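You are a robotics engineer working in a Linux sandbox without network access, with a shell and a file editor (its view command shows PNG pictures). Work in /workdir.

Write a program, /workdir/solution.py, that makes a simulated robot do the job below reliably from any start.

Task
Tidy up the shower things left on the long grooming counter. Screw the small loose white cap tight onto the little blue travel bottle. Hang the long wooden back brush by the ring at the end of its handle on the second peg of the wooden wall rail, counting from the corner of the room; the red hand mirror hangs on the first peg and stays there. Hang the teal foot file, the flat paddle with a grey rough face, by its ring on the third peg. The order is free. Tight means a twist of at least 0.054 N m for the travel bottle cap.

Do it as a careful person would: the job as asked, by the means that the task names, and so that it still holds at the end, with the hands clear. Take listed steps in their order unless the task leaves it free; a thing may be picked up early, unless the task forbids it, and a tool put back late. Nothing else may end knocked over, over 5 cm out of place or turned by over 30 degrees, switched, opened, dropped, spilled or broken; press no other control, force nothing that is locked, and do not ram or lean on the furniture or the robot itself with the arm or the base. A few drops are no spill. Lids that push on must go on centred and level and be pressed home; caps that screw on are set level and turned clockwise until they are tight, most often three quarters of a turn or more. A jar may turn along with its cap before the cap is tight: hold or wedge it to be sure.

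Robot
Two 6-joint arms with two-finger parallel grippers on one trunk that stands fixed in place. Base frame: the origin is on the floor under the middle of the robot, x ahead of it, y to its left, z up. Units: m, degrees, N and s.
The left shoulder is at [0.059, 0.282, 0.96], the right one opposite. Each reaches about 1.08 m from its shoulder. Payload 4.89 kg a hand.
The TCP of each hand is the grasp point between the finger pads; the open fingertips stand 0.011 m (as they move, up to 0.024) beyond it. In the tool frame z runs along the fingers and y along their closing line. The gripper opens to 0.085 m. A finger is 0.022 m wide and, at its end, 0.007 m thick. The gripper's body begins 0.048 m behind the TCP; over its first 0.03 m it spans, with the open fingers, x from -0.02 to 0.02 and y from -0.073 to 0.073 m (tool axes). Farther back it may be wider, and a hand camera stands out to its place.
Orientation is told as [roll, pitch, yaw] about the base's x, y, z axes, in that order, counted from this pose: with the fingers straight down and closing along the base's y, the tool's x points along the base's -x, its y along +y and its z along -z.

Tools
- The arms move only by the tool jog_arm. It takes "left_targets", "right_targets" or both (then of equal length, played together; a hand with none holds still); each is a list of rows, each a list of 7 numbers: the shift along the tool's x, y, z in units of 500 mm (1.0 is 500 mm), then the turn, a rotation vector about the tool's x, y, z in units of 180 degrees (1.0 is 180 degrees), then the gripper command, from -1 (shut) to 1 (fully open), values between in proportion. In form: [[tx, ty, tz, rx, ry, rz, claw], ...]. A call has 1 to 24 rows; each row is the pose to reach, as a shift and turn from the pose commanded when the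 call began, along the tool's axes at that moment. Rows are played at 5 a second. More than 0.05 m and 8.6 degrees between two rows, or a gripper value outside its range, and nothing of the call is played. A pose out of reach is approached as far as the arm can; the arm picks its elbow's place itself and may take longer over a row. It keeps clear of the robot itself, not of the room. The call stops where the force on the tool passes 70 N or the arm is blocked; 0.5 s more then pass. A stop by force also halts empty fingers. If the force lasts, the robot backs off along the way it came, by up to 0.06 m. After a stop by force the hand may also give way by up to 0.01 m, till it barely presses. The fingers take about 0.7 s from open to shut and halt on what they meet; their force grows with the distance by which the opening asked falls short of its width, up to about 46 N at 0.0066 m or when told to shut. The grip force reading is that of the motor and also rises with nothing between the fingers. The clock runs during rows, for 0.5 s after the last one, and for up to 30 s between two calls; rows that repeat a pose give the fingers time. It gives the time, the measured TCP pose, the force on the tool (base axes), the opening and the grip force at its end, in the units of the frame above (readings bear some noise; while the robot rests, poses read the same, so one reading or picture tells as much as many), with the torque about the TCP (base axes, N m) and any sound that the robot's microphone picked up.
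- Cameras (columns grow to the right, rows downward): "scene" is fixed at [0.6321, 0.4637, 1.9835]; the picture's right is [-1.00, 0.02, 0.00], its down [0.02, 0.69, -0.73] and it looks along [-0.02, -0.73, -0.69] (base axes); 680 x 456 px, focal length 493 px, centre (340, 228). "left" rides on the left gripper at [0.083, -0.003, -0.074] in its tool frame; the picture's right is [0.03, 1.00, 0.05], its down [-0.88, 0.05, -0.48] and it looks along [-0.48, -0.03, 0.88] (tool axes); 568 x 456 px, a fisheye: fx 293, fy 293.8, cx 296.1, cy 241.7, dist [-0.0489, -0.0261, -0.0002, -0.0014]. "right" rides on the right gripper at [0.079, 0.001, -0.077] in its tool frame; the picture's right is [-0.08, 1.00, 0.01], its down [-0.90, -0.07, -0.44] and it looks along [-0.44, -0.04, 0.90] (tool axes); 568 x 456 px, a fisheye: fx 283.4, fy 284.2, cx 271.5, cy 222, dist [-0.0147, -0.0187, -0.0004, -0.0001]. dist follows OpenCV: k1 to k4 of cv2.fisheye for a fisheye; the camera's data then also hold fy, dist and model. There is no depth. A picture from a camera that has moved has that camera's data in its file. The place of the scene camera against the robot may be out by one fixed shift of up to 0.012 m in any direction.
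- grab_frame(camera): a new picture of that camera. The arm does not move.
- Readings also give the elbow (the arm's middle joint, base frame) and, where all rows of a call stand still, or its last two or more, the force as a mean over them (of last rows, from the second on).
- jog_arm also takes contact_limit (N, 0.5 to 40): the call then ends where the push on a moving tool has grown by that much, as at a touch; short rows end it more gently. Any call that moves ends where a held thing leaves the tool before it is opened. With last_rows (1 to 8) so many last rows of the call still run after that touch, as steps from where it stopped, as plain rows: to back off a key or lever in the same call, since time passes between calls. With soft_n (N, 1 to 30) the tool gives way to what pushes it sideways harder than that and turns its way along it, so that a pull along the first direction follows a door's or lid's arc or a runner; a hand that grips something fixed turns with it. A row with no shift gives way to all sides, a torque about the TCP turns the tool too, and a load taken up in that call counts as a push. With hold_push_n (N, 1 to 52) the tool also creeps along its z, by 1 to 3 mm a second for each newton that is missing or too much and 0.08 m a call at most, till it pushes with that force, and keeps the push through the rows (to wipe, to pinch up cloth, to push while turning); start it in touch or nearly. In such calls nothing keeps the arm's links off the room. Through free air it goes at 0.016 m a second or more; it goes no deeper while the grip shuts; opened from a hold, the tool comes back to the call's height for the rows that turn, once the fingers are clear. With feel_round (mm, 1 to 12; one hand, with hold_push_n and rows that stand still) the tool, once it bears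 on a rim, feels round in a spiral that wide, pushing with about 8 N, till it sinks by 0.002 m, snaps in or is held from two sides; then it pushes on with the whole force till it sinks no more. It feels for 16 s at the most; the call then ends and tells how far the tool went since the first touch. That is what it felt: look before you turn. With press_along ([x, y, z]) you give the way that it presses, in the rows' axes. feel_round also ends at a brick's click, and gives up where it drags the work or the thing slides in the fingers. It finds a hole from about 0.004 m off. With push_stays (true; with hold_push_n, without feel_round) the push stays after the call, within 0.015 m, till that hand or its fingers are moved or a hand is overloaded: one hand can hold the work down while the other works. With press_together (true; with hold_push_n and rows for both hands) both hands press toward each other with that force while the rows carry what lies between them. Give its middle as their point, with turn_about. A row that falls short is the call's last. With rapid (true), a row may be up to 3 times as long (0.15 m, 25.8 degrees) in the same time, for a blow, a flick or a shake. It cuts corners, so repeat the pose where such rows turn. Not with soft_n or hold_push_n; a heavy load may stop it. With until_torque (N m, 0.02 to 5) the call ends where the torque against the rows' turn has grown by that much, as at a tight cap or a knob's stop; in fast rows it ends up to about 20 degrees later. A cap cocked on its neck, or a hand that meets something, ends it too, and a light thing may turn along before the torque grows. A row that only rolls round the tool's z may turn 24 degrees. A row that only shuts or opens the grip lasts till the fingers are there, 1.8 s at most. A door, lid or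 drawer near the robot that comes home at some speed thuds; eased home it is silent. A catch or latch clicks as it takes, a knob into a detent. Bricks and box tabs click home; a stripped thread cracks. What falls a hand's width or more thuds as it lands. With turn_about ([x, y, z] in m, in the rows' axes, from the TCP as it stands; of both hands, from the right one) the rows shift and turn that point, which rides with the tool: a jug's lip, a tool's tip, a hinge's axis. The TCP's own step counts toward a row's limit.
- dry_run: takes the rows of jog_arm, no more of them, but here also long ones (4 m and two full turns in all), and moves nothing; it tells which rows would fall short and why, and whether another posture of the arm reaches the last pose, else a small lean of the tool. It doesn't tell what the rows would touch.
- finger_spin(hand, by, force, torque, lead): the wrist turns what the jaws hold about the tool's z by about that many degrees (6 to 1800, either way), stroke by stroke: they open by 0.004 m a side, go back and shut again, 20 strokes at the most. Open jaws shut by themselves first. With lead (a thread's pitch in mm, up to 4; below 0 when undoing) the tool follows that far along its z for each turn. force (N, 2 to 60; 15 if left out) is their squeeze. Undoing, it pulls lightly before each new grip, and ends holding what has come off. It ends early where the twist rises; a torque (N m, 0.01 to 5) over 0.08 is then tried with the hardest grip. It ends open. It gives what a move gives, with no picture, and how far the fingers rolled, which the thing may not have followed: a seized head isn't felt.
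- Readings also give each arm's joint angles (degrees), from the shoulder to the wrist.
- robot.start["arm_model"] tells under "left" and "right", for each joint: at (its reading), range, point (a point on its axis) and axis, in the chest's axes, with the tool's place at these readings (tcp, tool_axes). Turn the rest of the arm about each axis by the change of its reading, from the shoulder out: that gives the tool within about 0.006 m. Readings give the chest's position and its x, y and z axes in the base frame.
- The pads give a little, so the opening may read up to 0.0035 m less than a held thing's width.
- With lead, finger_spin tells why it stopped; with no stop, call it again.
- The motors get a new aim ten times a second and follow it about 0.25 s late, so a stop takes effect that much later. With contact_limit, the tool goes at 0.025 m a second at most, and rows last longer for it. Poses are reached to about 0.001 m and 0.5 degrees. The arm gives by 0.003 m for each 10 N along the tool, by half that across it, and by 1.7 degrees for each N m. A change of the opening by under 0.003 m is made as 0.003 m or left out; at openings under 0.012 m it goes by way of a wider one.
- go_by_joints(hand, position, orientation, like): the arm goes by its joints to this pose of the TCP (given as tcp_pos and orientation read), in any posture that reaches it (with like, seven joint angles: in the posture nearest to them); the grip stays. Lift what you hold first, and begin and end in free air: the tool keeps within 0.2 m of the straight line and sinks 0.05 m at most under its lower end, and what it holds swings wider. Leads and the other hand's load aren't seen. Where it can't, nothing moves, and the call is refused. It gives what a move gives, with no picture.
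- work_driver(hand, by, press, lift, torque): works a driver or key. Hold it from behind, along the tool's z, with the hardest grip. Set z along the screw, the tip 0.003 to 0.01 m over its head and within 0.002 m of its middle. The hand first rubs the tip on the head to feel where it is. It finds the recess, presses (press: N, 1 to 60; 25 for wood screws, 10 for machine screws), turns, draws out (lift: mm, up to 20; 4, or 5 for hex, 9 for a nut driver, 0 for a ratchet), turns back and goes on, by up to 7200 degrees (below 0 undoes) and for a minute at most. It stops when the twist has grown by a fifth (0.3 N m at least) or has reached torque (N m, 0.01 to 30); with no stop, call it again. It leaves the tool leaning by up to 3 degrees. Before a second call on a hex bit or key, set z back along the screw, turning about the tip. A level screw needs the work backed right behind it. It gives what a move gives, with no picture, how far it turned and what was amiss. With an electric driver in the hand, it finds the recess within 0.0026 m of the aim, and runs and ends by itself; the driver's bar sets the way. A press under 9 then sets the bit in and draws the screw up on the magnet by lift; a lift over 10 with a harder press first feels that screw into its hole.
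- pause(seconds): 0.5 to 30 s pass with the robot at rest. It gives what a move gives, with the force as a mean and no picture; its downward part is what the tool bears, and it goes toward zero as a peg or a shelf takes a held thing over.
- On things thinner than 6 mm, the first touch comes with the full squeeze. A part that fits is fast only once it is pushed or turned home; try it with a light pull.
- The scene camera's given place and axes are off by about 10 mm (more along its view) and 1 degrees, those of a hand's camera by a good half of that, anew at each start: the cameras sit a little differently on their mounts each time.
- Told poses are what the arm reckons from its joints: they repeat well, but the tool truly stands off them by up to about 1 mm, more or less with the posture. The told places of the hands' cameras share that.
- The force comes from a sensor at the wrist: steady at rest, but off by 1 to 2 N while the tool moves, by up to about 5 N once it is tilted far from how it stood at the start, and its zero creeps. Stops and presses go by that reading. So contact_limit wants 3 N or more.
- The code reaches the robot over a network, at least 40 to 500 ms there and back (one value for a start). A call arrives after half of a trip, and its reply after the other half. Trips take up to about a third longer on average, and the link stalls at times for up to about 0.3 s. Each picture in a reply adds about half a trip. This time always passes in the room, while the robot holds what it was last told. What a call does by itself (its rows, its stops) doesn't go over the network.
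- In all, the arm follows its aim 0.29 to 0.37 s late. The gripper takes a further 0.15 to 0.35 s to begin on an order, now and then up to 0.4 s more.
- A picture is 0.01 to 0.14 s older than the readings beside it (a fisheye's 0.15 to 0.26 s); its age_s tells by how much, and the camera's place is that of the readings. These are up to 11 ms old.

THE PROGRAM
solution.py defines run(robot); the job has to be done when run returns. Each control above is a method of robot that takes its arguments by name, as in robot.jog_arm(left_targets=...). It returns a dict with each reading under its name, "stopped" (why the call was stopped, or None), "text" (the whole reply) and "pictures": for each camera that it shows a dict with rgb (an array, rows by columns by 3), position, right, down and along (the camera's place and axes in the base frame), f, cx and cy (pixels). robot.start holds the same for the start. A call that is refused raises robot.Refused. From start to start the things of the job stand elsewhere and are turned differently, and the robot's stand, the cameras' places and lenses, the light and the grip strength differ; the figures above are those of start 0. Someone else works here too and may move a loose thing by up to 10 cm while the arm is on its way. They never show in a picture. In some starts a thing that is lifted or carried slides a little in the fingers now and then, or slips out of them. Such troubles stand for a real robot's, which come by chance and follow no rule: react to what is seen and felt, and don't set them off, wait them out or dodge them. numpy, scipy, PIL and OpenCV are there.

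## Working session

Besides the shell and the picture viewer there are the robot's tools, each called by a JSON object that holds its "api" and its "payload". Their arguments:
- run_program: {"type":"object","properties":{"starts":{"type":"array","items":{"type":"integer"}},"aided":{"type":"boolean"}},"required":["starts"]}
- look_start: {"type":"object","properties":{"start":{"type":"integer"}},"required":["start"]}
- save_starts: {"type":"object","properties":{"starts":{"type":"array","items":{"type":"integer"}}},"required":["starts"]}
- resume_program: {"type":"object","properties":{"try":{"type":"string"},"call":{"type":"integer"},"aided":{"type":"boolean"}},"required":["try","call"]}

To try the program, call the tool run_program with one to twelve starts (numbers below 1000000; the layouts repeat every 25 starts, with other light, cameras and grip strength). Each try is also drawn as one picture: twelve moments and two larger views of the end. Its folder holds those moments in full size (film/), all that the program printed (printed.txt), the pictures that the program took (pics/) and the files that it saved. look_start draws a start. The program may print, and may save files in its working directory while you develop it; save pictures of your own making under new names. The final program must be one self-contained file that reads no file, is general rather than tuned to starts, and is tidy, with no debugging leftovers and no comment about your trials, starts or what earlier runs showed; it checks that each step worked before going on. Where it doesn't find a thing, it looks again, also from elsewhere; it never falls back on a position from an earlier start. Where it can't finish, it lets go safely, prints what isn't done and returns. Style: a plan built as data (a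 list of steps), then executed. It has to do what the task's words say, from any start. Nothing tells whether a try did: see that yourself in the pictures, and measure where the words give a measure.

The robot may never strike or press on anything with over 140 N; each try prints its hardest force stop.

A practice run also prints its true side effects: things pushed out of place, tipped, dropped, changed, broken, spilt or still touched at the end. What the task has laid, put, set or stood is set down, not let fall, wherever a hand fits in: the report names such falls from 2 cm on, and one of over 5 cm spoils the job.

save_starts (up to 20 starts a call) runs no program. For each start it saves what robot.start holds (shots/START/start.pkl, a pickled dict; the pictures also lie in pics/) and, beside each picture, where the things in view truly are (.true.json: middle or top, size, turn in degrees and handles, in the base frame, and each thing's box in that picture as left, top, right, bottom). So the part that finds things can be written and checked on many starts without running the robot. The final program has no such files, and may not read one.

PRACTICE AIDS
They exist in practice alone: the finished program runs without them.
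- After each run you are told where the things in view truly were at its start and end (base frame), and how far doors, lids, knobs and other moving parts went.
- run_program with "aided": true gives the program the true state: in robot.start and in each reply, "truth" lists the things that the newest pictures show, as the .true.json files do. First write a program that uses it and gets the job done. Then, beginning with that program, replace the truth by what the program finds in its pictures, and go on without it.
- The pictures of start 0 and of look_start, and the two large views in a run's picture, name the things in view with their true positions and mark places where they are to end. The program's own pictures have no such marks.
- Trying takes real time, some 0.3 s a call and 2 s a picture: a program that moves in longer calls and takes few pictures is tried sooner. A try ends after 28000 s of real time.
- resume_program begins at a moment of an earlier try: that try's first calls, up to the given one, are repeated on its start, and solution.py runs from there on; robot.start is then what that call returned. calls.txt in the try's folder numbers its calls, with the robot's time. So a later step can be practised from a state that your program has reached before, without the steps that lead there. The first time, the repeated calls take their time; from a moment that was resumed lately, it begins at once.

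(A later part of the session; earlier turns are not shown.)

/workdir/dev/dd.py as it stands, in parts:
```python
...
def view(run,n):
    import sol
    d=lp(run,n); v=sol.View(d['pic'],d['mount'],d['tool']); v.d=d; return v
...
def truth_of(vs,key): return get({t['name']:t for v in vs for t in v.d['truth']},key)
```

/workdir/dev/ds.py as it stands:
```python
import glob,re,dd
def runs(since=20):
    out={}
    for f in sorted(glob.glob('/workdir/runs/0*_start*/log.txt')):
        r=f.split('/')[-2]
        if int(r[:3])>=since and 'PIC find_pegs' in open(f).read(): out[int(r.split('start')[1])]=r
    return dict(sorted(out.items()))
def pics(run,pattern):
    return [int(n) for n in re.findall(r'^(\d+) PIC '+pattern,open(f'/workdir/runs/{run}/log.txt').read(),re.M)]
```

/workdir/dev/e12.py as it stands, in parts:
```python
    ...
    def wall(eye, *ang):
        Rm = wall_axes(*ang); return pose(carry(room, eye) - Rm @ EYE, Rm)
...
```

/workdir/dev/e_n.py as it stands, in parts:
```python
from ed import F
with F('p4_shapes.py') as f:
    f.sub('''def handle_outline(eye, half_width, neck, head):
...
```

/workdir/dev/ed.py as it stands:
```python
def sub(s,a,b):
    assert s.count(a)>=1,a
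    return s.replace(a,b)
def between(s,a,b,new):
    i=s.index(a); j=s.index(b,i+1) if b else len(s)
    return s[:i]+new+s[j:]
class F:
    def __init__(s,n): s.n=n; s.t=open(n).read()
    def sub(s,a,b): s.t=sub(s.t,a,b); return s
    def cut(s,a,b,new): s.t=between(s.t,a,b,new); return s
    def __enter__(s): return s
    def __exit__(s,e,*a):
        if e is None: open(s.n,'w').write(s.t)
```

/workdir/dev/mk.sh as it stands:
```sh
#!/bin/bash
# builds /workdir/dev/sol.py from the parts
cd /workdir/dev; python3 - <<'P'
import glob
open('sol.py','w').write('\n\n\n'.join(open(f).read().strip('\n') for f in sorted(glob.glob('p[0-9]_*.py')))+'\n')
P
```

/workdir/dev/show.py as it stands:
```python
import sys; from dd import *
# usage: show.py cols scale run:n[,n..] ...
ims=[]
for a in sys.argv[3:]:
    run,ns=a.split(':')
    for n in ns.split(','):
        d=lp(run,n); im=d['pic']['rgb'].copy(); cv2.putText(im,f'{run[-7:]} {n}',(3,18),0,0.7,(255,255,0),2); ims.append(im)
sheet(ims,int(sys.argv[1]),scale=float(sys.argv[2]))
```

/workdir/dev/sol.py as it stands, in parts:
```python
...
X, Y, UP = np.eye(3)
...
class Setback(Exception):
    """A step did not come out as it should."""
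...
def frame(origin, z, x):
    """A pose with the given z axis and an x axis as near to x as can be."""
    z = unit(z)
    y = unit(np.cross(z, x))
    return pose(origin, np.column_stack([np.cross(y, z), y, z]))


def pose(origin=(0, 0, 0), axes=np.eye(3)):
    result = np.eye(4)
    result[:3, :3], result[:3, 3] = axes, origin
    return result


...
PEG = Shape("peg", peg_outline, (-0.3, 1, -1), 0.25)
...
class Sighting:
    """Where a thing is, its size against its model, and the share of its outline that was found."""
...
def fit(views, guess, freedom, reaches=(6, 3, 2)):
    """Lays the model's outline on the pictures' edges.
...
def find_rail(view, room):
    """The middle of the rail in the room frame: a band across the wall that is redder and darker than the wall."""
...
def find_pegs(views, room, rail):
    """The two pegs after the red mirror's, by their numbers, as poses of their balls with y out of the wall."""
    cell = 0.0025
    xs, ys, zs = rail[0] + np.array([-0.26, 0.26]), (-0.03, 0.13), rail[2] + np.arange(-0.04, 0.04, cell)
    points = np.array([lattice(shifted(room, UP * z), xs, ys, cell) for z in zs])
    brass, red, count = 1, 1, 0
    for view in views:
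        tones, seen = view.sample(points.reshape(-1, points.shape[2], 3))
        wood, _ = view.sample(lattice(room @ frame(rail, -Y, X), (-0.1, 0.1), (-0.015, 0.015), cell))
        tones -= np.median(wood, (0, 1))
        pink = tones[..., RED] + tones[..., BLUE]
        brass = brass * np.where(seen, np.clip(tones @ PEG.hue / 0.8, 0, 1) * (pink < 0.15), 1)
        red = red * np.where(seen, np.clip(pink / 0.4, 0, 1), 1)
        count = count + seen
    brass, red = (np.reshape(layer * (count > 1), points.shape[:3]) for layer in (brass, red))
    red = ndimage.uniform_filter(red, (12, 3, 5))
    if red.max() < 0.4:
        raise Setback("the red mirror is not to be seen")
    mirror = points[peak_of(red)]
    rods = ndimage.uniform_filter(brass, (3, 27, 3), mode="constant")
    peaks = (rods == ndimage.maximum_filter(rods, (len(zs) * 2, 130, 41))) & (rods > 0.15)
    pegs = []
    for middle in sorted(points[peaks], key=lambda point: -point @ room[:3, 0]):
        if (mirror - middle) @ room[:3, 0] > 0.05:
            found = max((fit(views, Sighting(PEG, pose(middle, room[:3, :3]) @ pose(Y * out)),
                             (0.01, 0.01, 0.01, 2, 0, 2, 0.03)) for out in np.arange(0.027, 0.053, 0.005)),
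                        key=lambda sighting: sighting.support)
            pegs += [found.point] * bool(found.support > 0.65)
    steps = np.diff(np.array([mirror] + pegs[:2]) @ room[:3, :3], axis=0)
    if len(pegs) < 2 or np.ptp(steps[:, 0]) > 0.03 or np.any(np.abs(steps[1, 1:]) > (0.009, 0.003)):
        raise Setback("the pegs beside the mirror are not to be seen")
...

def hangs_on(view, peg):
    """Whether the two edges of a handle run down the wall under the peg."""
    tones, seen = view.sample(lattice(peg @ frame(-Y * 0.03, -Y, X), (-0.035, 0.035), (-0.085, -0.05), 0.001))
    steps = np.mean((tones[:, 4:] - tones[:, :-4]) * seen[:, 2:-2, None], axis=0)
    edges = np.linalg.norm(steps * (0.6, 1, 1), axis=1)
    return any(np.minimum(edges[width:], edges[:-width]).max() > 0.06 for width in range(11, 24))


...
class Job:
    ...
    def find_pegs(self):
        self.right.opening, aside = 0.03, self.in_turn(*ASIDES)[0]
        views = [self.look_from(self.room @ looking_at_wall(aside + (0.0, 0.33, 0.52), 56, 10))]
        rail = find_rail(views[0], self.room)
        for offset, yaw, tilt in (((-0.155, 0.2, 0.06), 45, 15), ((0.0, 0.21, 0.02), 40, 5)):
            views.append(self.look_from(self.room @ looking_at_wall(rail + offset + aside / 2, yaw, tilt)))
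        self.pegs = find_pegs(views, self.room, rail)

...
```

{"api": "run_program", "payload": {"starts": [54,80,79,82,83,84,85,86,87,88,100,101], "aided": true}}

```text
start 54: the program ran to its end; ended at 602 s after 298 calls; force stops 0; side effects: none; picture: runs/029_start54/film.png
truly, at the start (base frame, m): travel shampoo bottle middle [0.842, -0.257, 0.898], turned -164.0 degrees; back brush middle [0.758, -0.287, 0.87], turned -82.0 degrees; second peg top [0.896, -0.566, 1.341], turned 180.0 degrees; pumice foot file middle [0.653, -0.32, 0.862], turned -87.0 degrees; third peg top [0.786, -0.566, 1.341], turned 180.0 degrees
truly, at the end (base frame, m): travel shampoo bottle middle [0.842, -0.257, 0.898], turned -172.0 degrees; back brush middle [0.893, -0.56, 1.181], turned -123.0 degrees; second peg top [0.896, -0.566, 1.341], turned 180.0 degrees; pumice foot file middle [0.787, -0.564, 1.248], turned 0.0 degrees; third peg top [0.786, -0.566, 1.341], turned 180.0 degrees; hand mirror middle [1.006, -0.566, 1.244], turned 146.0 degrees; travel bottle cap middle [0.842, -0.257, 0.936], turned 112.0 degrees; curling iron clamp middle [0.867, -0.415, 0.896], turned to -0.0 degrees (shut 0.0, open 22.0); curling iron switch middle [0.867, -0.526, 0.891], slid to 0.0 (shut 0.0, open 0.012); curling iron middle [0.867, -0.427, 0.873], turned -90.0 degrees
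truly, parts that move: curling iron clamp turns from 0 (shut) to 22 (open) degrees: -0 at the start, -0 to -0 on the way, -0 at the end; battery tester test button slides from 0 (shut) to 3 (open) mm: -0 at the start, -0 to -0 on the way, -0 at the end; curling iron switch slides from 0 (shut) to 12 (open) mm: 0 at the start, 0 to 0 on the way, 0 at the end; right counter top drawer slides from 0 (shut) to 504 (open) mm: 0 at the start, 0 to 0 on the way, 0 at the end; nail lamp start button slides from 0 (shut) to 3 (open) mm: -0 at the start, -0 to -0 on the way, -0 at the end; electric toothbrush power button slides from 0 (shut) to 3 (open) mm: -0 at the start, -0 to -0 on the way, -0 at the end; sensor soap dispenser lid turns from 0 (shut) to 100 (open) degrees: -0 at the start, -0 to -0 on the way, -0 at the end
hang the foot file: stopped in row 6 (right hand): the held thing left the tool; the commanded pose is now the measured one
All done.

start 80: the program ran to its end; ended at 418 s after 211 calls; force stops 0; side effects: none; picture: runs/029_start80/film.png
truly, at the start (base frame, m): travel shampoo bottle middle [0.695, -0.186, 0.901], turned 20.0 degrees; back brush middle [0.88, -0.268, 0.873], turned -98.0 degrees; second peg top [1.024, -0.53, 1.344], turned -178.0 degrees; pumice foot file middle [0.75, -0.281, 0.865], turned -140.0 degrees; third peg top [0.914, -0.535, 1.344], turned -178.0 degrees
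truly, at the end (base frame, m): travel shampoo bottle middle [0.695, -0.186, 0.901], turned 20.0 degrees; back brush middle [1.023, -0.517, 1.184], turned -172.0 degrees; second peg top [1.024, -0.53, 1.344], turned -178.0 degrees; pumice foot file middle [0.915, -0.534, 1.251], turned -20.0 degrees; third peg top [0.914, -0.535, 1.344], turned -178.0 degrees; hand mirror middle [1.134, -0.526, 1.247], turned 148.0 degrees; curling iron clamp middle [0.989, -0.381, 0.899], turned to -0.0 degrees (shut 0.0, open 22.0); travel bottle cap middle [0.695, -0.186, 0.938], turned 157.0 degrees; curling iron switch middle [0.993, -0.492, 0.894], slid to 0.0 (shut 0.0, open 0.012); curling iron middle [0.989, -0.393, 0.876], turned -88.0 degrees
truly, parts that move: curling iron clamp turns from 0 (shut) to 22 (open) degrees: -0 at the start, -0 to -0 on the way, -0 at the end; curling iron switch slides from 0 (shut) to 12 (open) mm: 0 at the start, 0 to 0 on the way, 0 at the end; right counter top drawer slides from 0 (shut) to 504 (open) mm: 0 at the start, 0 to 0 on the way, 0 at the end; battery tester test button slides from 0 (shut) to 3 (open) mm: -0 at the start, -0 to -0 on the way, -0 at the end; nail lamp start button slides from 0 (shut) to 3 (open) mm: -0 at the start, -0 to -0 on the way, -0 at the end; electric toothbrush power button slides from 0 (shut) to 3 (open) mm: -0 at the start, -0 to -0 on the way, -0 at the end
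All done.

start 79: the program ran to its end; ended at 532 s after 267 calls; force stops 0; side effects: none; picture: runs/029_start79/film.png
truly, at the start (base frame, m): travel shampoo bottle middle [0.842, -0.257, 0.898], turned -164.0 degrees; back brush middle [0.758, -0.287, 0.87], turned -82.0 degrees; second peg top [0.896, -0.566, 1.341], turned 180.0 degrees; pumice foot file middle [0.653, -0.32, 0.862], turned -87.0 degrees; third peg top [0.786, -0.566, 1.341], turned 180.0 degrees
truly, at the end (base frame, m): travel shampoo bottle middle [0.843, -0.257, 0.898], turned -164.0 degrees; back brush middle [0.896, -0.565, 1.181], turned -82.0 degrees; second peg top [0.896, -0.566, 1.341], turned 180.0 degrees; pumice foot file middle [0.785, -0.565, 1.248], turned -156.0 degrees; third peg top [0.786, -0.566, 1.341], turned 180.0 degrees; hand mirror middle [1.006, -0.566, 1.244], turned 146.0 degrees; travel bottle cap middle [0.843, -0.257, 0.936], turned 117.0 degrees; curling iron clamp middle [0.867, -0.415, 0.896], turned to -0.0 degrees (shut 0.0, open 22.0); curling iron switch middle [0.867, -0.526, 0.891], slid to 0.0 (shut 0.0, open 0.012); curling iron middle [0.867, -0.427, 0.873], turned -90.0 degrees
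truly, parts that move: curling iron clamp turns from 0 (shut) to 22 (open) degrees: -0 at the start, -0 to -0 on the way, -0 at the end; battery tester test button slides from 0 (shut) to 3 (open) mm: -0 at the start, -0 to -0 on the way, -0 at the end; curling iron switch slides from 0 (shut) to 12 (open) mm: 0 at the start, 0 to 0 on the way, 0 at the end; right counter top drawer slides from 0 (shut) to 504 (open) mm: 0 at the start, 0 to 0 on the way, 0 at the end; nail lamp start button slides from 0 (shut) to 3 (open) mm: -0 at the start, -0 to -0 on the way, -0 at the end; electric toothbrush power button slides from 0 (shut) to 3 (open) mm: -0 at the start, -0 to -0 on the way, -0 at the end
All done.

start 82: the program ran to its end; ended at 480 s after 236 calls; force stops 0; side effects: none; picture: runs/029_start82/film.png
truly, at the start (base frame, m): travel shampoo bottle middle [0.755, -0.017, 0.893], turned -165.0 degrees; back brush middle [0.747, -0.328, 0.865], turned -90.0 degrees; second peg top [0.879, -0.611, 1.337], turned 179.0 degrees; pumice foot file middle [0.608, -0.346, 0.857], turned 88.0 degrees; third peg top [0.769, -0.609, 1.337], turned 179.0 degrees
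truly, at the end (base frame, m): travel shampoo bottle middle [0.755, -0.02, 0.893], turned -167.0 degrees; back brush middle [0.878, -0.607, 1.176], turned -93.0 degrees; second peg top [0.879, -0.611, 1.337], turned 179.0 degrees; pumice foot file middle [0.768, -0.609, 1.244], turned 173.0 degrees; third peg top [0.769, -0.609, 1.337], turned 179.0 degrees; hand mirror middle [0.989, -0.614, 1.239], turned 145.0 degrees; curling iron clamp middle [0.854, -0.46, 0.891], turned to -0.0 degrees (shut 0.0, open 22.0); curling iron middle [0.854, -0.472, 0.868], turned -91.0 degrees
truly, parts that move: curling iron clamp turns from 0 (shut) to 22 (open) degrees: -0 at the start, -0 to -0 on the way, -0 at the end; battery tester test button slides from 0 (shut) to 3 (open) mm: -0 at the start, -0 to -0 on the way, -0 at the end; curling iron switch slides from 0 (shut) to 12 (open) mm: 0 at the start, 0 to 0 on the way, 0 at the end; right counter top drawer slides from 0 (shut) to 504 (open) mm: 0 at the start, 0 to 0 on the way, 0 at the end; nail lamp start button slides from 0 (shut) to 3 (open) mm: -0 at the start, -0 to -0 on the way, -0 at the end; electric toothbrush power button slides from 0 (shut) to 3 (open) mm: -0 at the start, -0 to -0 on the way, -0 at the end; sensor soap dispenser lid turns from 0 (shut) to 100 (open) degrees: -0 at the start, -0 to -0 on the way, -0 at the end
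hang the foot file: stopped in row 8 (right hand): the held thing left the tool; the commanded pose is now the measured one
All done.

start 83: the program ran to its end; ended at 405 s after 209 calls; force stops 0; side effects: none; picture: runs/029_start83/film.png
truly, at the start (base frame, m): travel shampoo bottle middle [0.652, 0.213, 0.902], turned 9.0 degrees; back brush middle [0.847, -0.149, 0.874], turned -94.0 degrees; second peg top [1.01, -0.4, 1.345], turned -173.0 degrees; pumice foot file middle [0.755, -0.162, 0.866], turned -76.0 degrees; third peg top [0.901, -0.413, 1.345], turned -173.0 degrees
truly, at the end (base frame, m): travel shampoo bottle middle [0.651, 0.213, 0.902], turned 8.0 degrees; back brush middle [1.008, -0.392, 1.185], turned -108.0 degrees; second peg top [1.01, -0.4, 1.345], turned -173.0 degrees; pumice foot file middle [0.9, -0.422, 1.252], turned -173.0 degrees; third peg top [0.901, -0.413, 1.345], turned -173.0 degrees; hand mirror middle [1.119, -0.387, 1.248], turned 153.0 degrees; curling iron clamp middle [0.963, -0.253, 0.9], turned to -0.0 degrees (shut 0.0, open 22.0); curling iron switch middle [0.976, -0.363, 0.895], slid to 0.0 (shut 0.0, open 0.012); curling iron middle [0.964, -0.266, 0.877], turned -83.0 degrees; travel bottle cap middle [0.651, 0.213, 0.94], turned 151.0 degrees
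truly, parts that move: curling iron clamp turns from 0 (shut) to 22 (open) degrees: -0 at the start, -0 to -0 on the way, -0 at the end; curling iron switch slides from 0 (shut) to 12 (open) mm: 0 at the start, 0 to 0 on the way, 0 at the end; right counter top drawer slides from 0 (shut) to 504 (open) mm: 73.9 at the start, 73.9 to 73.9 on the way, 73.9 at the end; battery tester test button slides from 0 (shut) to 3 (open) mm: -0 at the start, -0 to -0 on the way, -0 at the end; nail lamp start button slides from 0 (shut) to 3 (open) mm: -0 at the start, -0 to -0 on the way, -0 at the end; electric toothbrush power button slides from 0 (shut) to 3 (open) mm: -0 at the start, -0 to -0 on the way, -0 at the end
All done.

start 84: the program ran to its end; ended at 421 s after 211 calls; force stops 0; side effects: none; picture: runs/029_start84/film.png
truly, at the start (base frame, m): travel shampoo bottle middle [0.569, -0.34, 0.902], turned 36.0 degrees; back brush middle [0.753, -0.274, 0.874], turned -89.0 degrees; second peg top [0.87, -0.564, 1.346], turned 179.0 degrees; pumice foot file middle [0.639, -0.348, 0.866], turned -89.0 degrees; third peg top [0.76, -0.562, 1.346], turned 179.0 degrees
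truly, at the end (base frame, m): travel shampoo bottle middle [0.569, -0.34, 0.902], turned 37.0 degrees; back brush middle [0.869, -0.575, 1.185], turned -136.0 degrees; second peg top [0.87, -0.564, 1.346], turned 179.0 degrees; pumice foot file middle [0.759, -0.559, 1.252], turned 159.0 degrees; third peg top [0.76, -0.562, 1.346], turned 179.0 degrees; hand mirror middle [0.98, -0.566, 1.248], turned 145.0 degrees; travel bottle cap middle [0.569, -0.34, 0.94], turned 107.0 degrees; curling iron clamp middle [0.844, -0.412, 0.9], turned to -0.0 degrees (shut 0.0, open 22.0); curling iron middle [0.843, -0.425, 0.877], turned -91.0 degrees
truly, parts that move: curling iron clamp turns from 0 (shut) to 22 (open) degrees: -0 at the start, -0 to -0 on the way, -0 at the end; nail lamp start button slides from 0 (shut) to 3 (open) mm: -0 at the start, -0 to -0 on the way, -0 at the end; curling iron switch slides from 0 (shut) to 12 (open) mm: 0 at the start, 0 to 0 on the way, 0 at the end; right counter top drawer slides from 0 (shut) to 504 (open) mm: 0 at the start, 0 to 0 on the way, 0 at the end; battery tester test button slides from 0 (shut) to 3 (open) mm: -0 at the start, -0 to -0 on the way, -0 at the end; electric toothbrush power button slides from 0 (shut) to 3 (open) mm: -0 at the start, -0 to -0 on the way, -0 at the end
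All done.

start 85: the program ran to its end; ended at 448 s after 237 calls; force stops 0; side effects: none; picture: runs/029_start85/film.png
truly, at the start (base frame, m): travel shampoo bottle middle [0.679, -0.208, 0.905], turned 104.0 degrees; back brush middle [0.729, -0.401, 0.877], turned -84.0 degrees; second peg top [0.825, -0.679, 1.348], turned 174.0 degrees; pumice foot file middle [0.606, -0.348, 0.869], turned -111.0 degrees; third peg top [0.716, -0.667, 1.348], turned 174.0 degrees
truly, at the end (base frame, m): travel shampoo bottle middle [0.677, -0.206, 0.905], turned 103.0 degrees; back brush middle [0.825, -0.683, 1.188], turned -108.0 degrees; second peg top [0.825, -0.679, 1.348], turned 174.0 degrees; pumice foot file middle [0.717, -0.667, 1.255], turned -6.0 degrees; third peg top [0.716, -0.667, 1.348], turned 174.0 degrees; hand mirror middle [0.935, -0.691, 1.251], turned 140.0 degrees; curling iron clamp middle [0.813, -0.526, 0.903], turned to -0.0 degrees (shut 0.0, open 22.0); curling iron switch middle [0.801, -0.636, 0.898], slid to 0.0 (shut 0.0, open 0.012); curling iron middle [0.812, -0.538, 0.88], turned -96.0 degrees; travel bottle cap middle [0.677, -0.206, 0.943], turned 123.0 degrees
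truly, parts that move: curling iron clamp turns from 0 (shut) to 22 (open) degrees: -0 at the start, -0 to -0 on the way, -0 at the end; curling iron switch slides from 0 (shut) to 12 (open) mm: 0 at the start, 0 to 0 on the way, 0 at the end; electric toothbrush power button slides from 0 (shut) to 3 (open) mm: -0 at the start, -0 to -0 on the way, -0 at the end; counter right door turns from 0 (shut) to 95 (open) degrees: 0 at the start, 0 to 0 on the way, 0 at the end; battery tester test button slides from 0 (shut) to 3 (open) mm: -0 at the start, -0 to -0 on the way, -0 at the end; right counter top drawer slides from 0 (shut) to 504 (open) mm: 0 at the start, 0 to 0 on the way, 0 at the end; nail lamp start button slides from 0 (shut) to 3 (open) mm: -0 at the start, -0 to -0 on the way, -0 at the end; sensor soap dispenser lid turns from 0 (shut) to 100 (open) degrees: -0 at the start, -0 to -0 on the way, -0 at the end
hang the foot file: stopped in row 5 (right hand): the held thing left the tool; the commanded pose is now the measured one
All done.

start 86: the program ran to its end; ended at 416 s after 231 calls; force stops 0; side effects: none; picture: runs/029_start86/film.png
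truly, at the start (base frame, m): travel shampoo bottle middle [0.852, -0.189, 0.907], turned -3.0 degrees; back brush middle [0.743, -0.314, 0.879], turned -103.0 degrees; second peg top [0.84, -0.602, 1.35], turned 173.0 degrees; pumice foot file middle [0.564, -0.354, 0.871], turned -104.0 degrees; third peg top [0.731, -0.588, 1.35], turned 173.0 degrees
truly, at the end (base frame, m): travel shampoo bottle middle [0.852, -0.189, 0.907], turned -2.0 degrees; back brush middle [0.841, -0.587, 1.189], turned -158.0 degrees; second peg top [0.84, -0.602, 1.35], turned 173.0 degrees; pumice foot file middle [0.73, -0.602, 1.256], turned -16.0 degrees; third peg top [0.731, -0.588, 1.35], turned 173.0 degrees; hand mirror middle [0.95, -0.615, 1.252], turned 139.0 degrees; curling iron clamp middle [0.83, -0.448, 0.905], turned to -0.0 degrees (shut 0.0, open 22.0); curling iron switch middle [0.816, -0.558, 0.9], slid to 0.0 (shut 0.0, open 0.012); curling iron middle [0.828, -0.461, 0.882], turned -97.0 degrees; travel bottle cap middle [0.852, -0.189, 0.944], turned 115.0 degrees
truly, parts that move: curling iron clamp turns from 0 (shut) to 22 (open) degrees: -0 at the start, -0 to -0 on the way, -0 at the end; curling iron switch slides from 0 (shut) to 12 (open) mm: 0 at the start, 0 to 0 on the way, 0 at the end; right counter top drawer slides from 0 (shut) to 504 (open) mm: 0 at the start, 0 to 0 on the way, 0 at the end; battery tester test button slides from 0 (shut) to 3 (open) mm: -0 at the start, -0 to -0 on the way, -0 at the end; nail lamp start button slides from 0 (shut) to 3 (open) mm: -0 at the start, -0 to -0 on the way, -0 at the end; electric toothbrush power button slides from 0 (shut) to 3 (open) mm: -0 at the start, -0 to -0 on the way,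 -0 at the end
find the pegs: the pegs beside the mirror are not to be seen
All done.

start 87: the program ran to its end; ended at 442 s after 234 calls; force stops 0; side effects: none; picture: runs/029_start87/film.png
truly, at the start (base frame, m): travel shampoo bottle middle [0.719, 0.081, 0.893], turned -80.0 degrees; back brush middle [0.888, -0.229, 0.865], turned -94.0 degrees; second peg top [1.044, -0.494, 1.336], turned -175.0 degrees; pumice foot file middle [0.774, -0.291, 0.857], turned -110.0 degrees; third peg top [0.934, -0.504, 1.336], turned -175.0 degrees
truly, at the end (base frame, m): travel shampoo bottle middle [0.719, 0.081, 0.893], turned -78.0 degrees; back brush middle [1.041, -0.478, 1.176], turned -172.0 degrees; second peg top [1.044, -0.494, 1.336], turned -175.0 degrees; pumice foot file middle [0.932, -0.507, 1.244], turned -129.0 degrees; third peg top [0.934, -0.504, 1.336], turned -175.0 degrees; hand mirror middle [1.153, -0.484, 1.239], turned 151.0 degrees; curling iron clamp middle [1.001, -0.346, 0.891], turned to -0.0 degrees (shut 0.0, open 22.0); curling iron switch middle [1.011, -0.456, 0.886], slid to 0.0 (shut 0.0, open 0.012); curling iron middle [1.003, -0.358, 0.868], turned -85.0 degrees
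truly, parts that move: curling iron clamp turns from 0 (shut) to 22 (open) degrees: -0 at the start, -0 to -0 on the way, -0 at the end; curling iron switch slides from 0 (shut) to 12 (open) mm: 0 at the start, 0 to 0 on the way, 0 at the end; right counter top drawer slides from 0 (shut) to 504 (open) mm: 0 at the start, 0 to 0 on the way, 0 at the end; battery tester test button slides from 0 (shut) to 3 (open) mm: -0 at the start, -0 to -0 on the way, -0 at the end; nail lamp start button slides from 0 (shut) to 3 (open) mm: -0 at the start, -0 to -0 on the way, -0 at the end; electric toothbrush power button slides from 0 (shut) to 3 (open) mm: -0 at the start, -0 to -0 on the way, -0 at the end; sensor soap dispenser lid turns from 0 (shut) to 100 (open) degrees: -0 at the start, -0 to -0 on the way, -0 at the end; counter right door turns from 0 (shut) to 95 (open) degrees: 8 at the start, 8 to 8 on the way, 8 at the end
hang the foot file: the foot file is not where it was
All done.

start 88: the program ran to its end; ended at 505 s after 260 calls; force stops 0; side effects: none; picture: runs/029_start88/film.png
truly, at the start (base frame, m): travel shampoo bottle middle [0.85, -0.088, 0.897], turned -46.0 degrees; back brush middle [0.879, -0.38, 0.869], turned -95.0 degrees; second peg top [1.014, -0.645, 1.34], turned -177.0 degrees; pumice foot file middle [0.728, -0.415, 0.861], turned -60.0 degrees; third peg top [0.904, -0.649, 1.34], turned -177.0 degrees
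truly, at the end (base frame, m): travel shampoo bottle middle [0.849, -0.089, 0.897], turned -48.0 degrees; back brush middle [1.015, -0.632, 1.18], turned -17.0 degrees; second peg top [1.014, -0.645, 1.34], turned -177.0 degrees; pumice foot file middle [0.903, -0.644, 1.247], turned -177.0 degrees; third peg top [0.904, -0.649, 1.34], turned -177.0 degrees; hand mirror middle [1.124, -0.64, 1.243], turned 149.0 degrees; curling iron clamp middle [0.979, -0.495, 0.895], turned to -0.0 degrees (shut 0.0, open 22.0); curling iron middle [0.979, -0.507, 0.872], turned -87.0 degrees
truly, parts that move: curling iron clamp turns from 0 (shut) to 22 (open) degrees: -0 at the start, -0 to -0 on the way, -0 at the end; curling iron switch slides from 0 (shut) to 12 (open) mm: 0 at the start, 0 to 0 on the way, 0 at the end; right counter top drawer slides from 0 (shut) to 504 (open) mm: 0 at the start, 0 to 0 on the way, 0 at the end; battery tester test button slides from 0 (shut) to 3 (open) mm: -0 at the start, -0 to -0 on the way, -0 at the end; nail lamp start button slides from 0 (shut) to 3 (open) mm: -0 at the start, -0 to -0 on the way, -0 at the end; electric toothbrush power button slides from 0 (shut) to 3 (open) mm: -0 at the start, -0 to -0 on the way, -0 at the end; sensor soap dispenser lid turns from 0 (shut) to 100 (open) degrees: -0 at the start, -0 to -0 on the way, -0 at the end
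find the pegs: the pegs beside the mirror are not to be seen
hang the back brush: stopped in row 5 (right hand): the held thing left the tool; the commanded pose is now the measured one
All done.

start 100: the program ran to its end; ended at 392 s after 209 calls; force stops 0; side effects: none; picture: runs/029_start100/film.png
truly, at the start (base frame, m): travel shampoo bottle middle [0.861, -0.082, 0.898], turned 27.0 degrees; back brush middle [0.865, -0.389, 0.87], turned -89.0 degrees; second peg top [0.962, -0.683, 1.342], turned 176.0 degrees; pumice foot file middle [0.697, -0.367, 0.862], turned -105.0 degrees; third peg top [0.852, -0.674, 1.342], turned 176.0 degrees
truly, at the end (base frame, m): travel shampoo bottle middle [0.86, -0.084, 0.898], turned 26.0 degrees; back brush middle [0.96, -0.678, 1.181], turned -126.0 degrees; second peg top [0.962, -0.683, 1.342], turned 176.0 degrees; pumice foot file middle [0.852, -0.674, 1.248], turned 159.0 degrees; third peg top [0.852, -0.674, 1.342], turned 176.0 degrees; hand mirror middle [1.072, -0.692, 1.244], turned 142.0 degrees; curling iron clamp middle [0.945, -0.53, 0.896], turned to -0.0 degrees (shut 0.0, open 22.0); curling iron switch middle [0.936, -0.641, 0.892], slid to 0.0 (shut 0.0, open 0.012); curling iron middle [0.944, -0.542, 0.873], turned -94.0 degrees
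truly, parts that move: curling iron clamp turns from 0 (shut) to 22 (open) degrees: -0 at the start, -0 to -0 on the way, -0 at the end; curling iron switch slides from 0 (shut) to 12 (open) mm: 0 at the start, 0 to 0 on the way, 0 at the end; right counter top drawer slides from 0 (shut) to 504 (open) mm: 0 at the start, 0 to 0 on the way, 0 at the end; battery tester test button slides from 0 (shut) to 3 (open) mm: -0 at the start, -0 to -0 on the way, -0 at the end; nail lamp start button slides from 0 (shut) to 3 (open) mm: -0 at the start, -0 to -0 on the way, -0 at the end; electric toothbrush power button slides from 0 (shut) to 3 (open) mm: -0 at the start, -0 to -0 on the way, -0 at the end
All done.

start 101: the program ran to its end; ended at 453 s after 233 calls; force stops 0; side effects: none; picture: runs/029_start101/film.png
truly, at the start (base frame, m): travel shampoo bottle middle [0.618, -0.284, 0.908], turned 146.0 degrees; back brush middle [0.807, -0.26, 0.88], turned -90.0 degrees; second peg top [0.934, -0.544, 1.352], turned 179.0 degrees; pumice foot file middle [0.708, -0.304, 0.872], turned -78.0 degrees; third peg top [0.824, -0.542, 1.352], turned 179.0 degrees
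truly, at the end (base frame, m): travel shampoo bottle middle [0.616, -0.286, 0.908], turned 143.0 degrees; back brush middle [0.935, -0.53, 1.191], turned -6.0 degrees; second peg top [0.934, -0.544, 1.352], turned 179.0 degrees; pumice foot file middle [0.825, -0.542, 1.259], turned -70.0 degrees; third peg top [0.824, -0.542, 1.352], turned 179.0 degrees; hand mirror middle [1.044, -0.547, 1.254], turned 145.0 degrees; travel bottle cap middle [0.616, -0.286, 0.946], turned 116.0 degrees; curling iron clamp middle [0.908, -0.393, 0.906], turned to -0.0 degrees (shut 0.0, open 22.0); curling iron switch middle [0.905, -0.504, 0.902], slid to 0.0 (shut 0.0, open 0.012); curling iron middle [0.907, -0.405, 0.884], turned -91.0 degrees; rechargeable battery middle [0.971, -0.335, 0.893], turned -133.0 degrees; rechargeable battery middle [0.968, -0.289, 0.893], turned -111.0 degrees
truly, parts that move: curling iron clamp turns from 0 (shut) to 22 (open) degrees: -0 at the start, -0 to -0 on the way, -0 at the end; curling iron switch slides from 0 (shut) to 12 (open) mm: 0 at the start, 0 to 0 on the way, 0 at the end; right counter top drawer slides from 0 (shut) to 504 (open) mm: 81.1 at the start, 81.1 to 81.1 on the way, 81.1 at the end; battery tester test button slides from 0 (shut) to 3 (open) mm: -0 at the start, -0 to -0 on the way, -0 at the end; nail lamp start button slides from 0 (shut) to 3 (open) mm: -0 at the start, -0 to -0 on the way, -0 at the end; electric toothbrush power button slides from 0 (shut) to 3 (open) mm: -0 at the start, -0 to -0 on the way, -0 at the end
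find the pegs: the pegs beside the mirror are not to be seen
All done.
```

```bash
cd /workdir/dev; for s in 82 87 88; do grep "TRUE ottle cap" ../runs/029_start$s/log.txt | tail -1 | cut -c1-80;  grep "TRUE oo bottle" ../runs/029_start$s/log.txt | tail -1| cut -c1-80; done; cat t48.py
```

```text
      TRUE ottle cap [755.0, -20.0, 931.0] (135.0, 0) in hand [-0.0, 0.7, 67.4]
      TRUE oo bottle [755.0, -20.0, 893.0] (-167.0, 0) in hand [-0.0, 0.6, 105.4
      TRUE ottle cap [719.0, 81.0, 931.0] (148.0, 0) in hand [0.1, -0.4, 66.7]
      TRUE oo bottle [719.0, 81.0, 893.0] (-78.0, 0) in hand [0.3, -0.5, 104.7]
      TRUE ottle cap [849.0, -89.0, 934.0] (140.0, 0) in hand [-0.1, 0.1, 67.7]
      TRUE oo bottle [849.0, -89.0, 897.0] (-48.0, 0) in hand [-0.2, 0.2, 104.7]
import ds,dd,numpy as np,sol,sys,re
from sol import *
from multiprocessing import Pool
np.set_printoptions(precision=2,suppress=True,linewidth=200)
def one(it):
    s,run=it
    ns=ds.pics(run,'find_pegs'); vs=[dd.view(run,n) for n in ns[-3:]]; room=vs[0].d['room']
    rail=find_rail(vs[0],room); fits=[]; f0=sol.fit
    def f1(*a,**k): r=f0(*a,**k); fits.append(r); return r
    sol.fit=f1; pegs=find_pegs(vs,room,rail); sol.fit=f0
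    T=[dd.truth_of(vs,k) for k in ('second peg','third peg')]
    E=np.array([(pegs[n][:3,3]-t.get('centre',t.get('top')))@pegs[2][:3,:3] for n,t in zip((2,3),T)])*1000
    return s,E,[[(int(((r.point-pegs[2][:3,3])@room[:3,0])*1000),int(((r.point-pegs[2][:3,3])@room[:3,1])*1000),round(float(r.support),2)) for r in fits[i:i+6]] for i in range(0,len(fits),6)]
R=Pool(2).map(one,[i for i in ds.runs().items() if i[0] not in (54,80)])
E=np.array([r[1] for r in R]); med=np.median(E,axis=(0,1)); print(med,(E-med).std((0,1)))
for s,e,f in R:
    if np.abs(e-med).max()>2.8 or min(max(x[2] for x in g) for g in f[:2])<0.8: print(s,(e-med).round(1).tolist(),[max(g,key=lambda x:x[2]) for g in f])
print("dy",sorted(max(f[1],key=lambda x:x[2])[1] for s,e,f in R)); print("dz",np.abs(E[:,0,2]-E[:,1,2]).max())
```

```bash
cd /workdir/dev; cat > t57.py <<'E'
import ds,dd,numpy as np,sol,sys,re
from sol import *
np.set_printoptions(precision=1,suppress=True,linewidth=200)
for s in (86,88,101):
    run=f'029_start{s}'; ns=ds.pics(run,'find_pegs'); print(s,ns)
    vs=[dd.view(run,n) for n in ns[:3]]; room=vs[0].d['room']
    rail=find_rail(vs[0],room); fits=[]; f0=sol.fit
    def f1(*a,**k): r=f0(*a,**k); fits.append(r); return r
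    sol.fit=f1
    try: find_pegs(vs,room,rail)
    except Setback as e: print(e)
    sol.fit=f0
    T=[np.array((lambda t:t.get('centre',t.get('top')))(dd.truth_of(vs,k))) for k in ('second peg','third peg')]
    print(' true step',(T[1]-T[0])@room[:3,:3]*1e3)
    for i in range(0,len(fits),6):
        r=max(fits[i:i+6],key=lambda r:r.support); print('  ',(r.point-T[0])@room[:3,:3]*1e3,round(r.support,2))
E
python3 t57.py
```

```text
86 [53, 56, 59, 63, 66, 69]
the pegs beside the mirror are not to be seen
 true step [-109.9   -0.3    0. ]
   [12.1 12.9 -3.7] 0.63
   [-111.    31.6   -1.5] 0.95
88 [53, 56, 59, 63, 66, 69]
the pegs beside the mirror are not to be seen
 true step [-110.1    1.8    0. ]
   [ 8.2 18.6 -4.9] 0.71
   [-109.8   35.2   -2.4] 0.87
   [-219.4   34.7   -2.3] 0.85
101 [53, 56, 59, 63, 66, 69]
the pegs beside the mirror are not to be seen
 true step [-110.    -3.8    0. ]
   [ 1.6 19.8 -2.4] 0.69
   [-112.9   32.    -1.6] 0.92
   [-209.6    1.5   -5.7] 0.65
```

```bash
cd /workdir/dev; cat > t58.py <<'E'
import ds,dd,numpy as np,sol,sys,re
from sol import *
from multiprocessing import Pool
np.set_printoptions(precision=1,suppress=True,linewidth=200)
def one(it):
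    s,run=it; ns=ds.pics(run,'find_pegs')
    vs=[dd.view(run,n) for n in (ns[:3] if run>='029' else ns[-3:])]; room=vs[0].d['room']
    rail=find_rail(vs[0],room); G=[]; f0=sol.fit
    def f1(v,g,*a,**k): G.append(g); return g
    sol.fit=f1
    try: find_pegs(vs,room,rail)
    except Setback as e: pass
    sol.fit=f0
    T=[np.array((lambda t:t.get('centre',t.get('top')))(dd.truth_of(vs,k))) for k in ('second peg','third peg')]
    return [(G[6*i].point-T[i])@room[:3,:3]*1e3-(0,27,0) for i in (0,1)]
S=np.array(list(ds.runs())); R=np.array(Pool(2).map(one,ds.runs().items()))
for i in (0,1):
  for j in range(3):
    o=np.argsort(R[:,i,j]); print(i,j,np.median(R[:,i,j]).round(1),R[o[:6],i,j],S[o[:6]],R[o[-6:],i,j],S[o[-6:]])
E
time python3 t58.py; python3 show.py 3 1 029_start86:53,56,59
```

```text
0 0 -3.2 [-6.9 -6.7 -6.1 -6.  -5.7 -5.5] [61 75 79 53 54 77] [0.8 0.9 1.3 1.9 6.  8. ] [ 87   3  59  32 101  86]
0 1 -1.9 [-15.6 -11.5  -8.6  -6.9  -6.7  -5.7] [ 86 101  13  59  32   3] [-0.4 -0.3 -0.2  0.1  0.2  2. ] [60  1 54 10 75 61]
0 2 -2.8 [-6.2 -6.1 -6.  -5.6 -5.3 -5.2] [ 59  50  32  87 101   3] [-2.3 -2.3 -2.2 -2.2  0.4  0.8] [25 38 53  6 75 79]
1 0 -2.1 [-8.8 -8.7 -5.1 -4.2 -4.  -3.9] [ 38  59  31  26 101   5] [2.1 2.6 2.6 3.7 3.9 3.9] [77 56 62 87 61 10]
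1 1 -5.8 [-15.4 -14.1 -14.  -13.9 -13.8 -12.9] [62 77 56 87  7 10] [-1.3 -0.   0.4  0.9  4.   4.8] [82 88 78 31 59 38]
1 2 -3.1 [-6.8 -6.1 -6.  -5.9 -5.8 -5.6] [ 0 50 32 61  9 87] [-2.3 -2.3 -2.2 -1.7  0.2  0.4] [25 11  6 79 38 75]
real	0m9.518s
user	0m15.588s
sys	0m1.428s
```

View /workdir/pics/z.png

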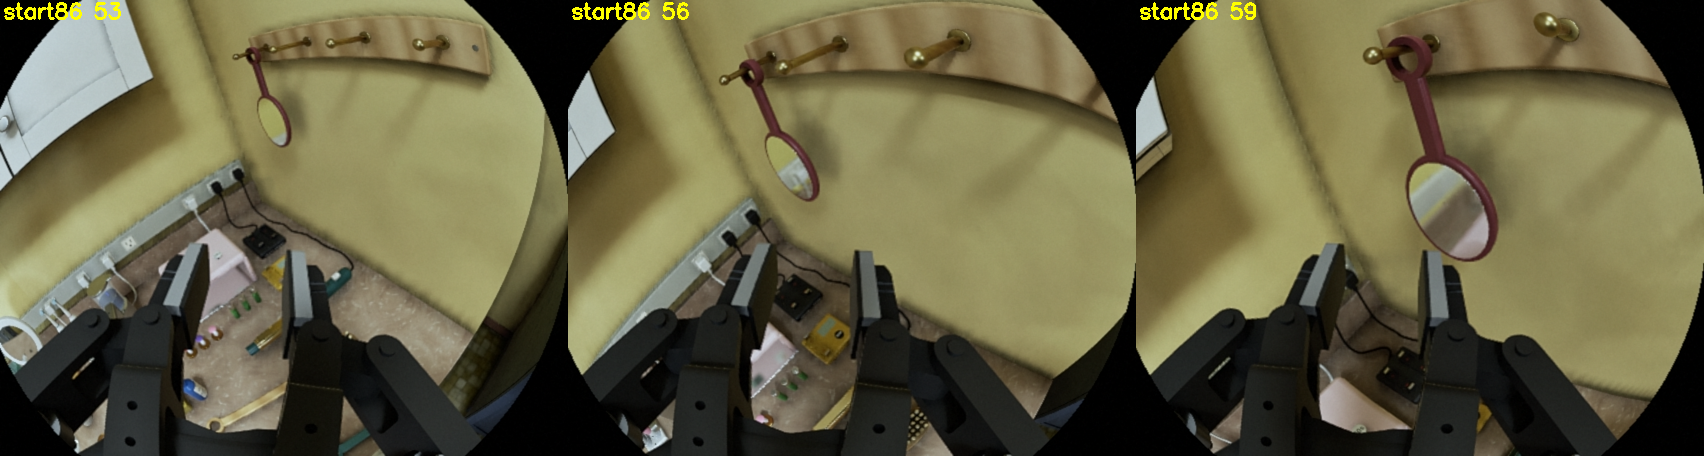

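```bash
cd /workdir/dev; cat > t59.py <<'E'
import ds,dd,numpy as np,sol,sys,re,itertools,pickle
from sol import *
from multiprocessing import Pool
np.set_printoptions(precision=1,suppress=True,linewidth=200)
def one(it):
    s,run=it; ns=ds.pics(run,'find_pegs')
    vs=[dd.view(run,n) for n in (ns[:3] if run>='029' else ns[-3:])]; room=vs[0].d['room']
    rail=find_rail(vs[0],room); G=[]; f0=sol.fit
    def f1(v,g,*a,**k): G.append(g); return g
    sol.fit=f1
    try: find_pegs(vs,room,rail)
    except Setback as e: pass
    sol.fit=f0
    T=[np.array((lambda t:t.get('centre',t.get('top')))(dd.truth_of(vs,k))) for k in ('second peg','third peg')]
    out=[]
    for i in (0,1):
        F=[fit(vs,Sighting(PEG,G[6*i].place@pose((a,n,0))),(0.01,0.01,0.01,2,0,2,0.03)) for a in (0,-0.007,0.007) for n in np.arange(0,0.026,0.005)]
        out.append([[*((f.point-T[i])@room[:3,:3]*1e3),f.support] for f in F])
    return out
S=np.array(list(ds.runs())); R=np.array(Pool(2).map(one,ds.runs().items())); pickle.dump((S,R),open('pegs.pkl','wb'))
med=np.array([-0.5,33,-2])
for s,r in zip(S,R):
    for i in (0,1):
        good=np.linalg.norm(r[i,:,:3]-med,axis=1)<5
        g0=r[i,:6,3][good[:6]].max(initial=0); g=r[i,:,3][good].max(initial=0); b=r[i,:,3][~good].max(initial=0)
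        if g0-b<0.08: print(s,i,'good(6) %.2f good(18) %.2f bad %.2f'%(g0,g,b), r[i,np.argmax(r[i,:,3]*~good),:3])
E
time python3 t59.py; python3 show.py 3 1 029_start88:53,56,59
```

```text
11 0 good(6) 0.78 good(18) 0.81 bad 0.71 [ 5.5 16.7 -4.3]
13 0 good(6) 0.79 good(18) 0.79 bad 0.74 [ 4.1 17.2 -4.6]
53 0 good(6) 0.75 good(18) 0.76 bad 0.74 [ 7.6 17.3 -4.4]
54 0 good(6) 0.85 good(18) 0.85 bad 0.77 [ 5.9 19.1 -4.2]
57 0 good(6) 0.80 good(18) 0.80 bad 0.76 [ 8.  16.5 -5.2]
62 0 good(6) 0.79 good(18) 0.79 bad 0.75 [-7.9 25.7 -1.8]
83 0 good(6) 0.77 good(18) 0.77 bad 0.74 [ 8.3 15.9 -4.4]
86 0 good(6) 0.61 good(18) 0.77 bad 0.63 [12.1 12.9 -3.7]
87 0 good(6) 0.84 good(18) 0.85 bad 0.77 [ 7.1 17.  -3.8]
88 0 good(6) 0.69 good(18) 0.69 bad 0.71 [ 8.2 18.6 -4.9]
101 0 good(6) 0.65 good(18) 0.89 bad 0.70 [ 1.1 19.9 -2. ]
real	0m40.970s
user	1m11.937s
sys	0m1.769s
```

View /workdir/pics/z.png

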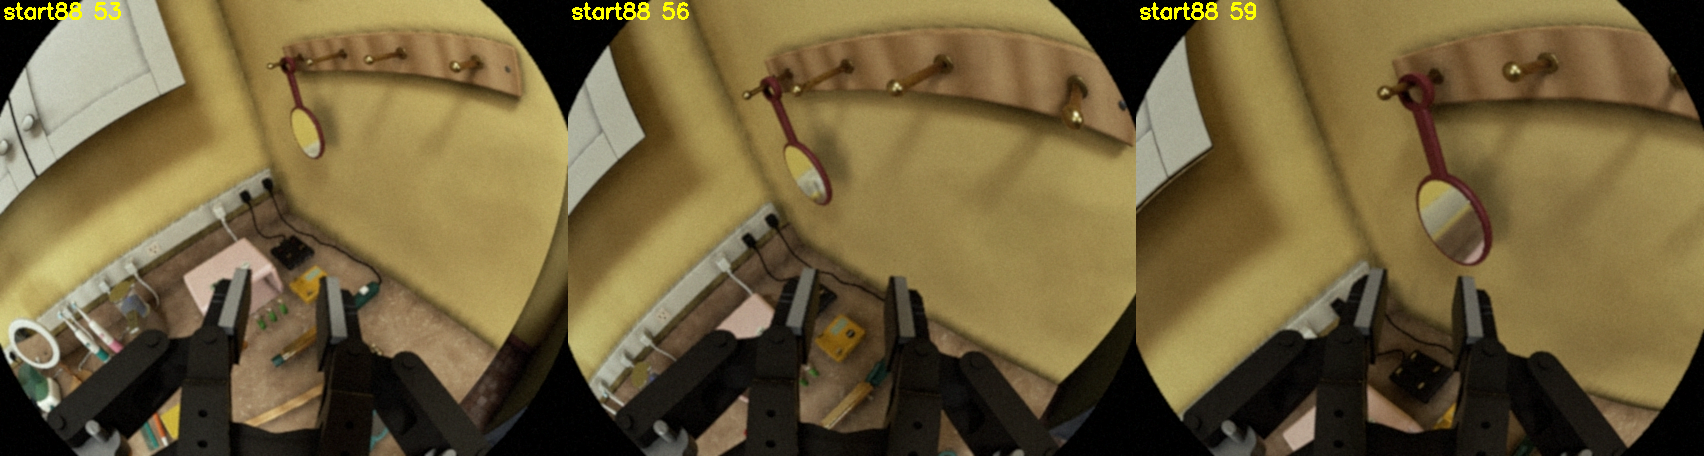

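```bash
cd /workdir/dev; cat > e_o.py <<'E'
from ed import F
with F('p4_shapes.py') as f:
    f.sub('''    """The two pegs after the red mirror's, by their numbers, as poses of their balls with y out of the wall."""
''','''    """The two pegs after the red mirror's, by their numbers, as poses of their balls with y out of the wall."""
    def in_a_row(pair):
        steps = np.diff(np.array([mirror, pair[0].point, pair[1].point]) @ room[:3, :3], axis=0)
        return np.ptp(steps[:, 0]) < 0.03 and np.all(np.abs(steps[1, 1:]) < (0.008, 0.003))

''')
    f.cut('''    pegs = []
''','''

def hangs_on''','''    fits = [fit(views, Sighting(PEG, pose(middle, room[:3, :3]) @ pose(ball)), (0.01, 0.01, 0.01, 2, 0, 2, 0.03))
            for middle in sorted(points[peaks], key=lambda point: -point @ room[:3, 0])
            if (mirror - middle) @ room[:3, 0] > 0.05
            for ball in itertools.product((0, -0.007), np.arange(0.027, 0.053, 0.005), [0])]
    pairs = list(filter(in_a_row, itertools.combinations([found for found in fits if found.support > 0.65], 2)))
    if not pairs:
        raise Setback("the pegs beside the mirror are not to be seen")
    second, third = (found.point for found in max(pairs, key=lambda pair: pair[0].support + pair[1].support))
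    return {2: frame(second, UP, second - third), 3: frame(third, UP, second - third)}
''')
E
python3 e_o.py; ./mk.sh; cat > t60.py <<'E'
import ds,dd,numpy as np,sol,sys,re,glob
from sol import *
from multiprocessing import Pool
np.set_printoptions(precision=1,suppress=True,linewidth=200)
J=[]
for f in sorted(glob.glob('/workdir/runs/02[4-9]_start*/log.txt')):
    run=f.split('/')[-2]; ns=ds.pics(run,'find_pegs')
    if run in ('028_start54','028_start80') or not ns: continue
    J.append((run,ns[-3:]))
    if run>='029' and len(ns)==6: J.append((run,ns[:3]))
def one(it):
    run,ns=it; vs=[dd.view(run,n) for n in ns]; room=vs[0].d['room']
    try: pegs=find_pegs(vs,room,find_rail(vs[0],room))
    except Setback: return np.full((2,3),np.nan)
    T=[dd.truth_of(vs,k) for k in ('second peg','third peg')]
    return np.array([(pegs[n][:3,3]-t.get('centre',t.get('top')))@pegs[2][:3,:3] for n,t in zip((2,3),T)])*1000
E=np.array(Pool(2).map(one,J)); med=np.nanmedian(E,axis=(0,1)); print(len(E),med,np.nanstd(E-med,(0,1)))
for j,e in zip(J,E):
    if not np.abs(e-med).max()<3.2: print(j,(e-med).round(1).tolist())
E
time python3 t60.py; awk 'length>120' sol.py
```

```text
63 [-0.5 33.  -2.6] [0.8 1.2 0.8]
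('024_start13', [48, 51, 54]) [[0.3, -2.1, -0.1], [1.8, -3.6, -0.8]]
('024_start6', [48, 51, 54]) [[0.7, -3.4, 0.5], [-1.1, -0.8, 1.3]]
('024_start7', [48, 51, 54]) [[0.6, -3.3, -0.3], [1.1, -3.0, -0.7]]
real	0m41.802s
user	1m20.297s
sys	0m1.506s
```

```bash
cd /workdir/dev; cat sol.py wrap.py > ../solution.py; timeout 500 python3 fake.py 0 2>&1 | tail -1
```

```text
0 t 363 101 q5 151 apart 0.18 [-0.024, 0.055, -0.005, 0.152, 0.061, 0.031, 0.108, 0.067] ['0(27.0, 8.0, 0.0) turn 5', '1(27.0, 8.0, 0.0) turn 5', 'All done.']
```

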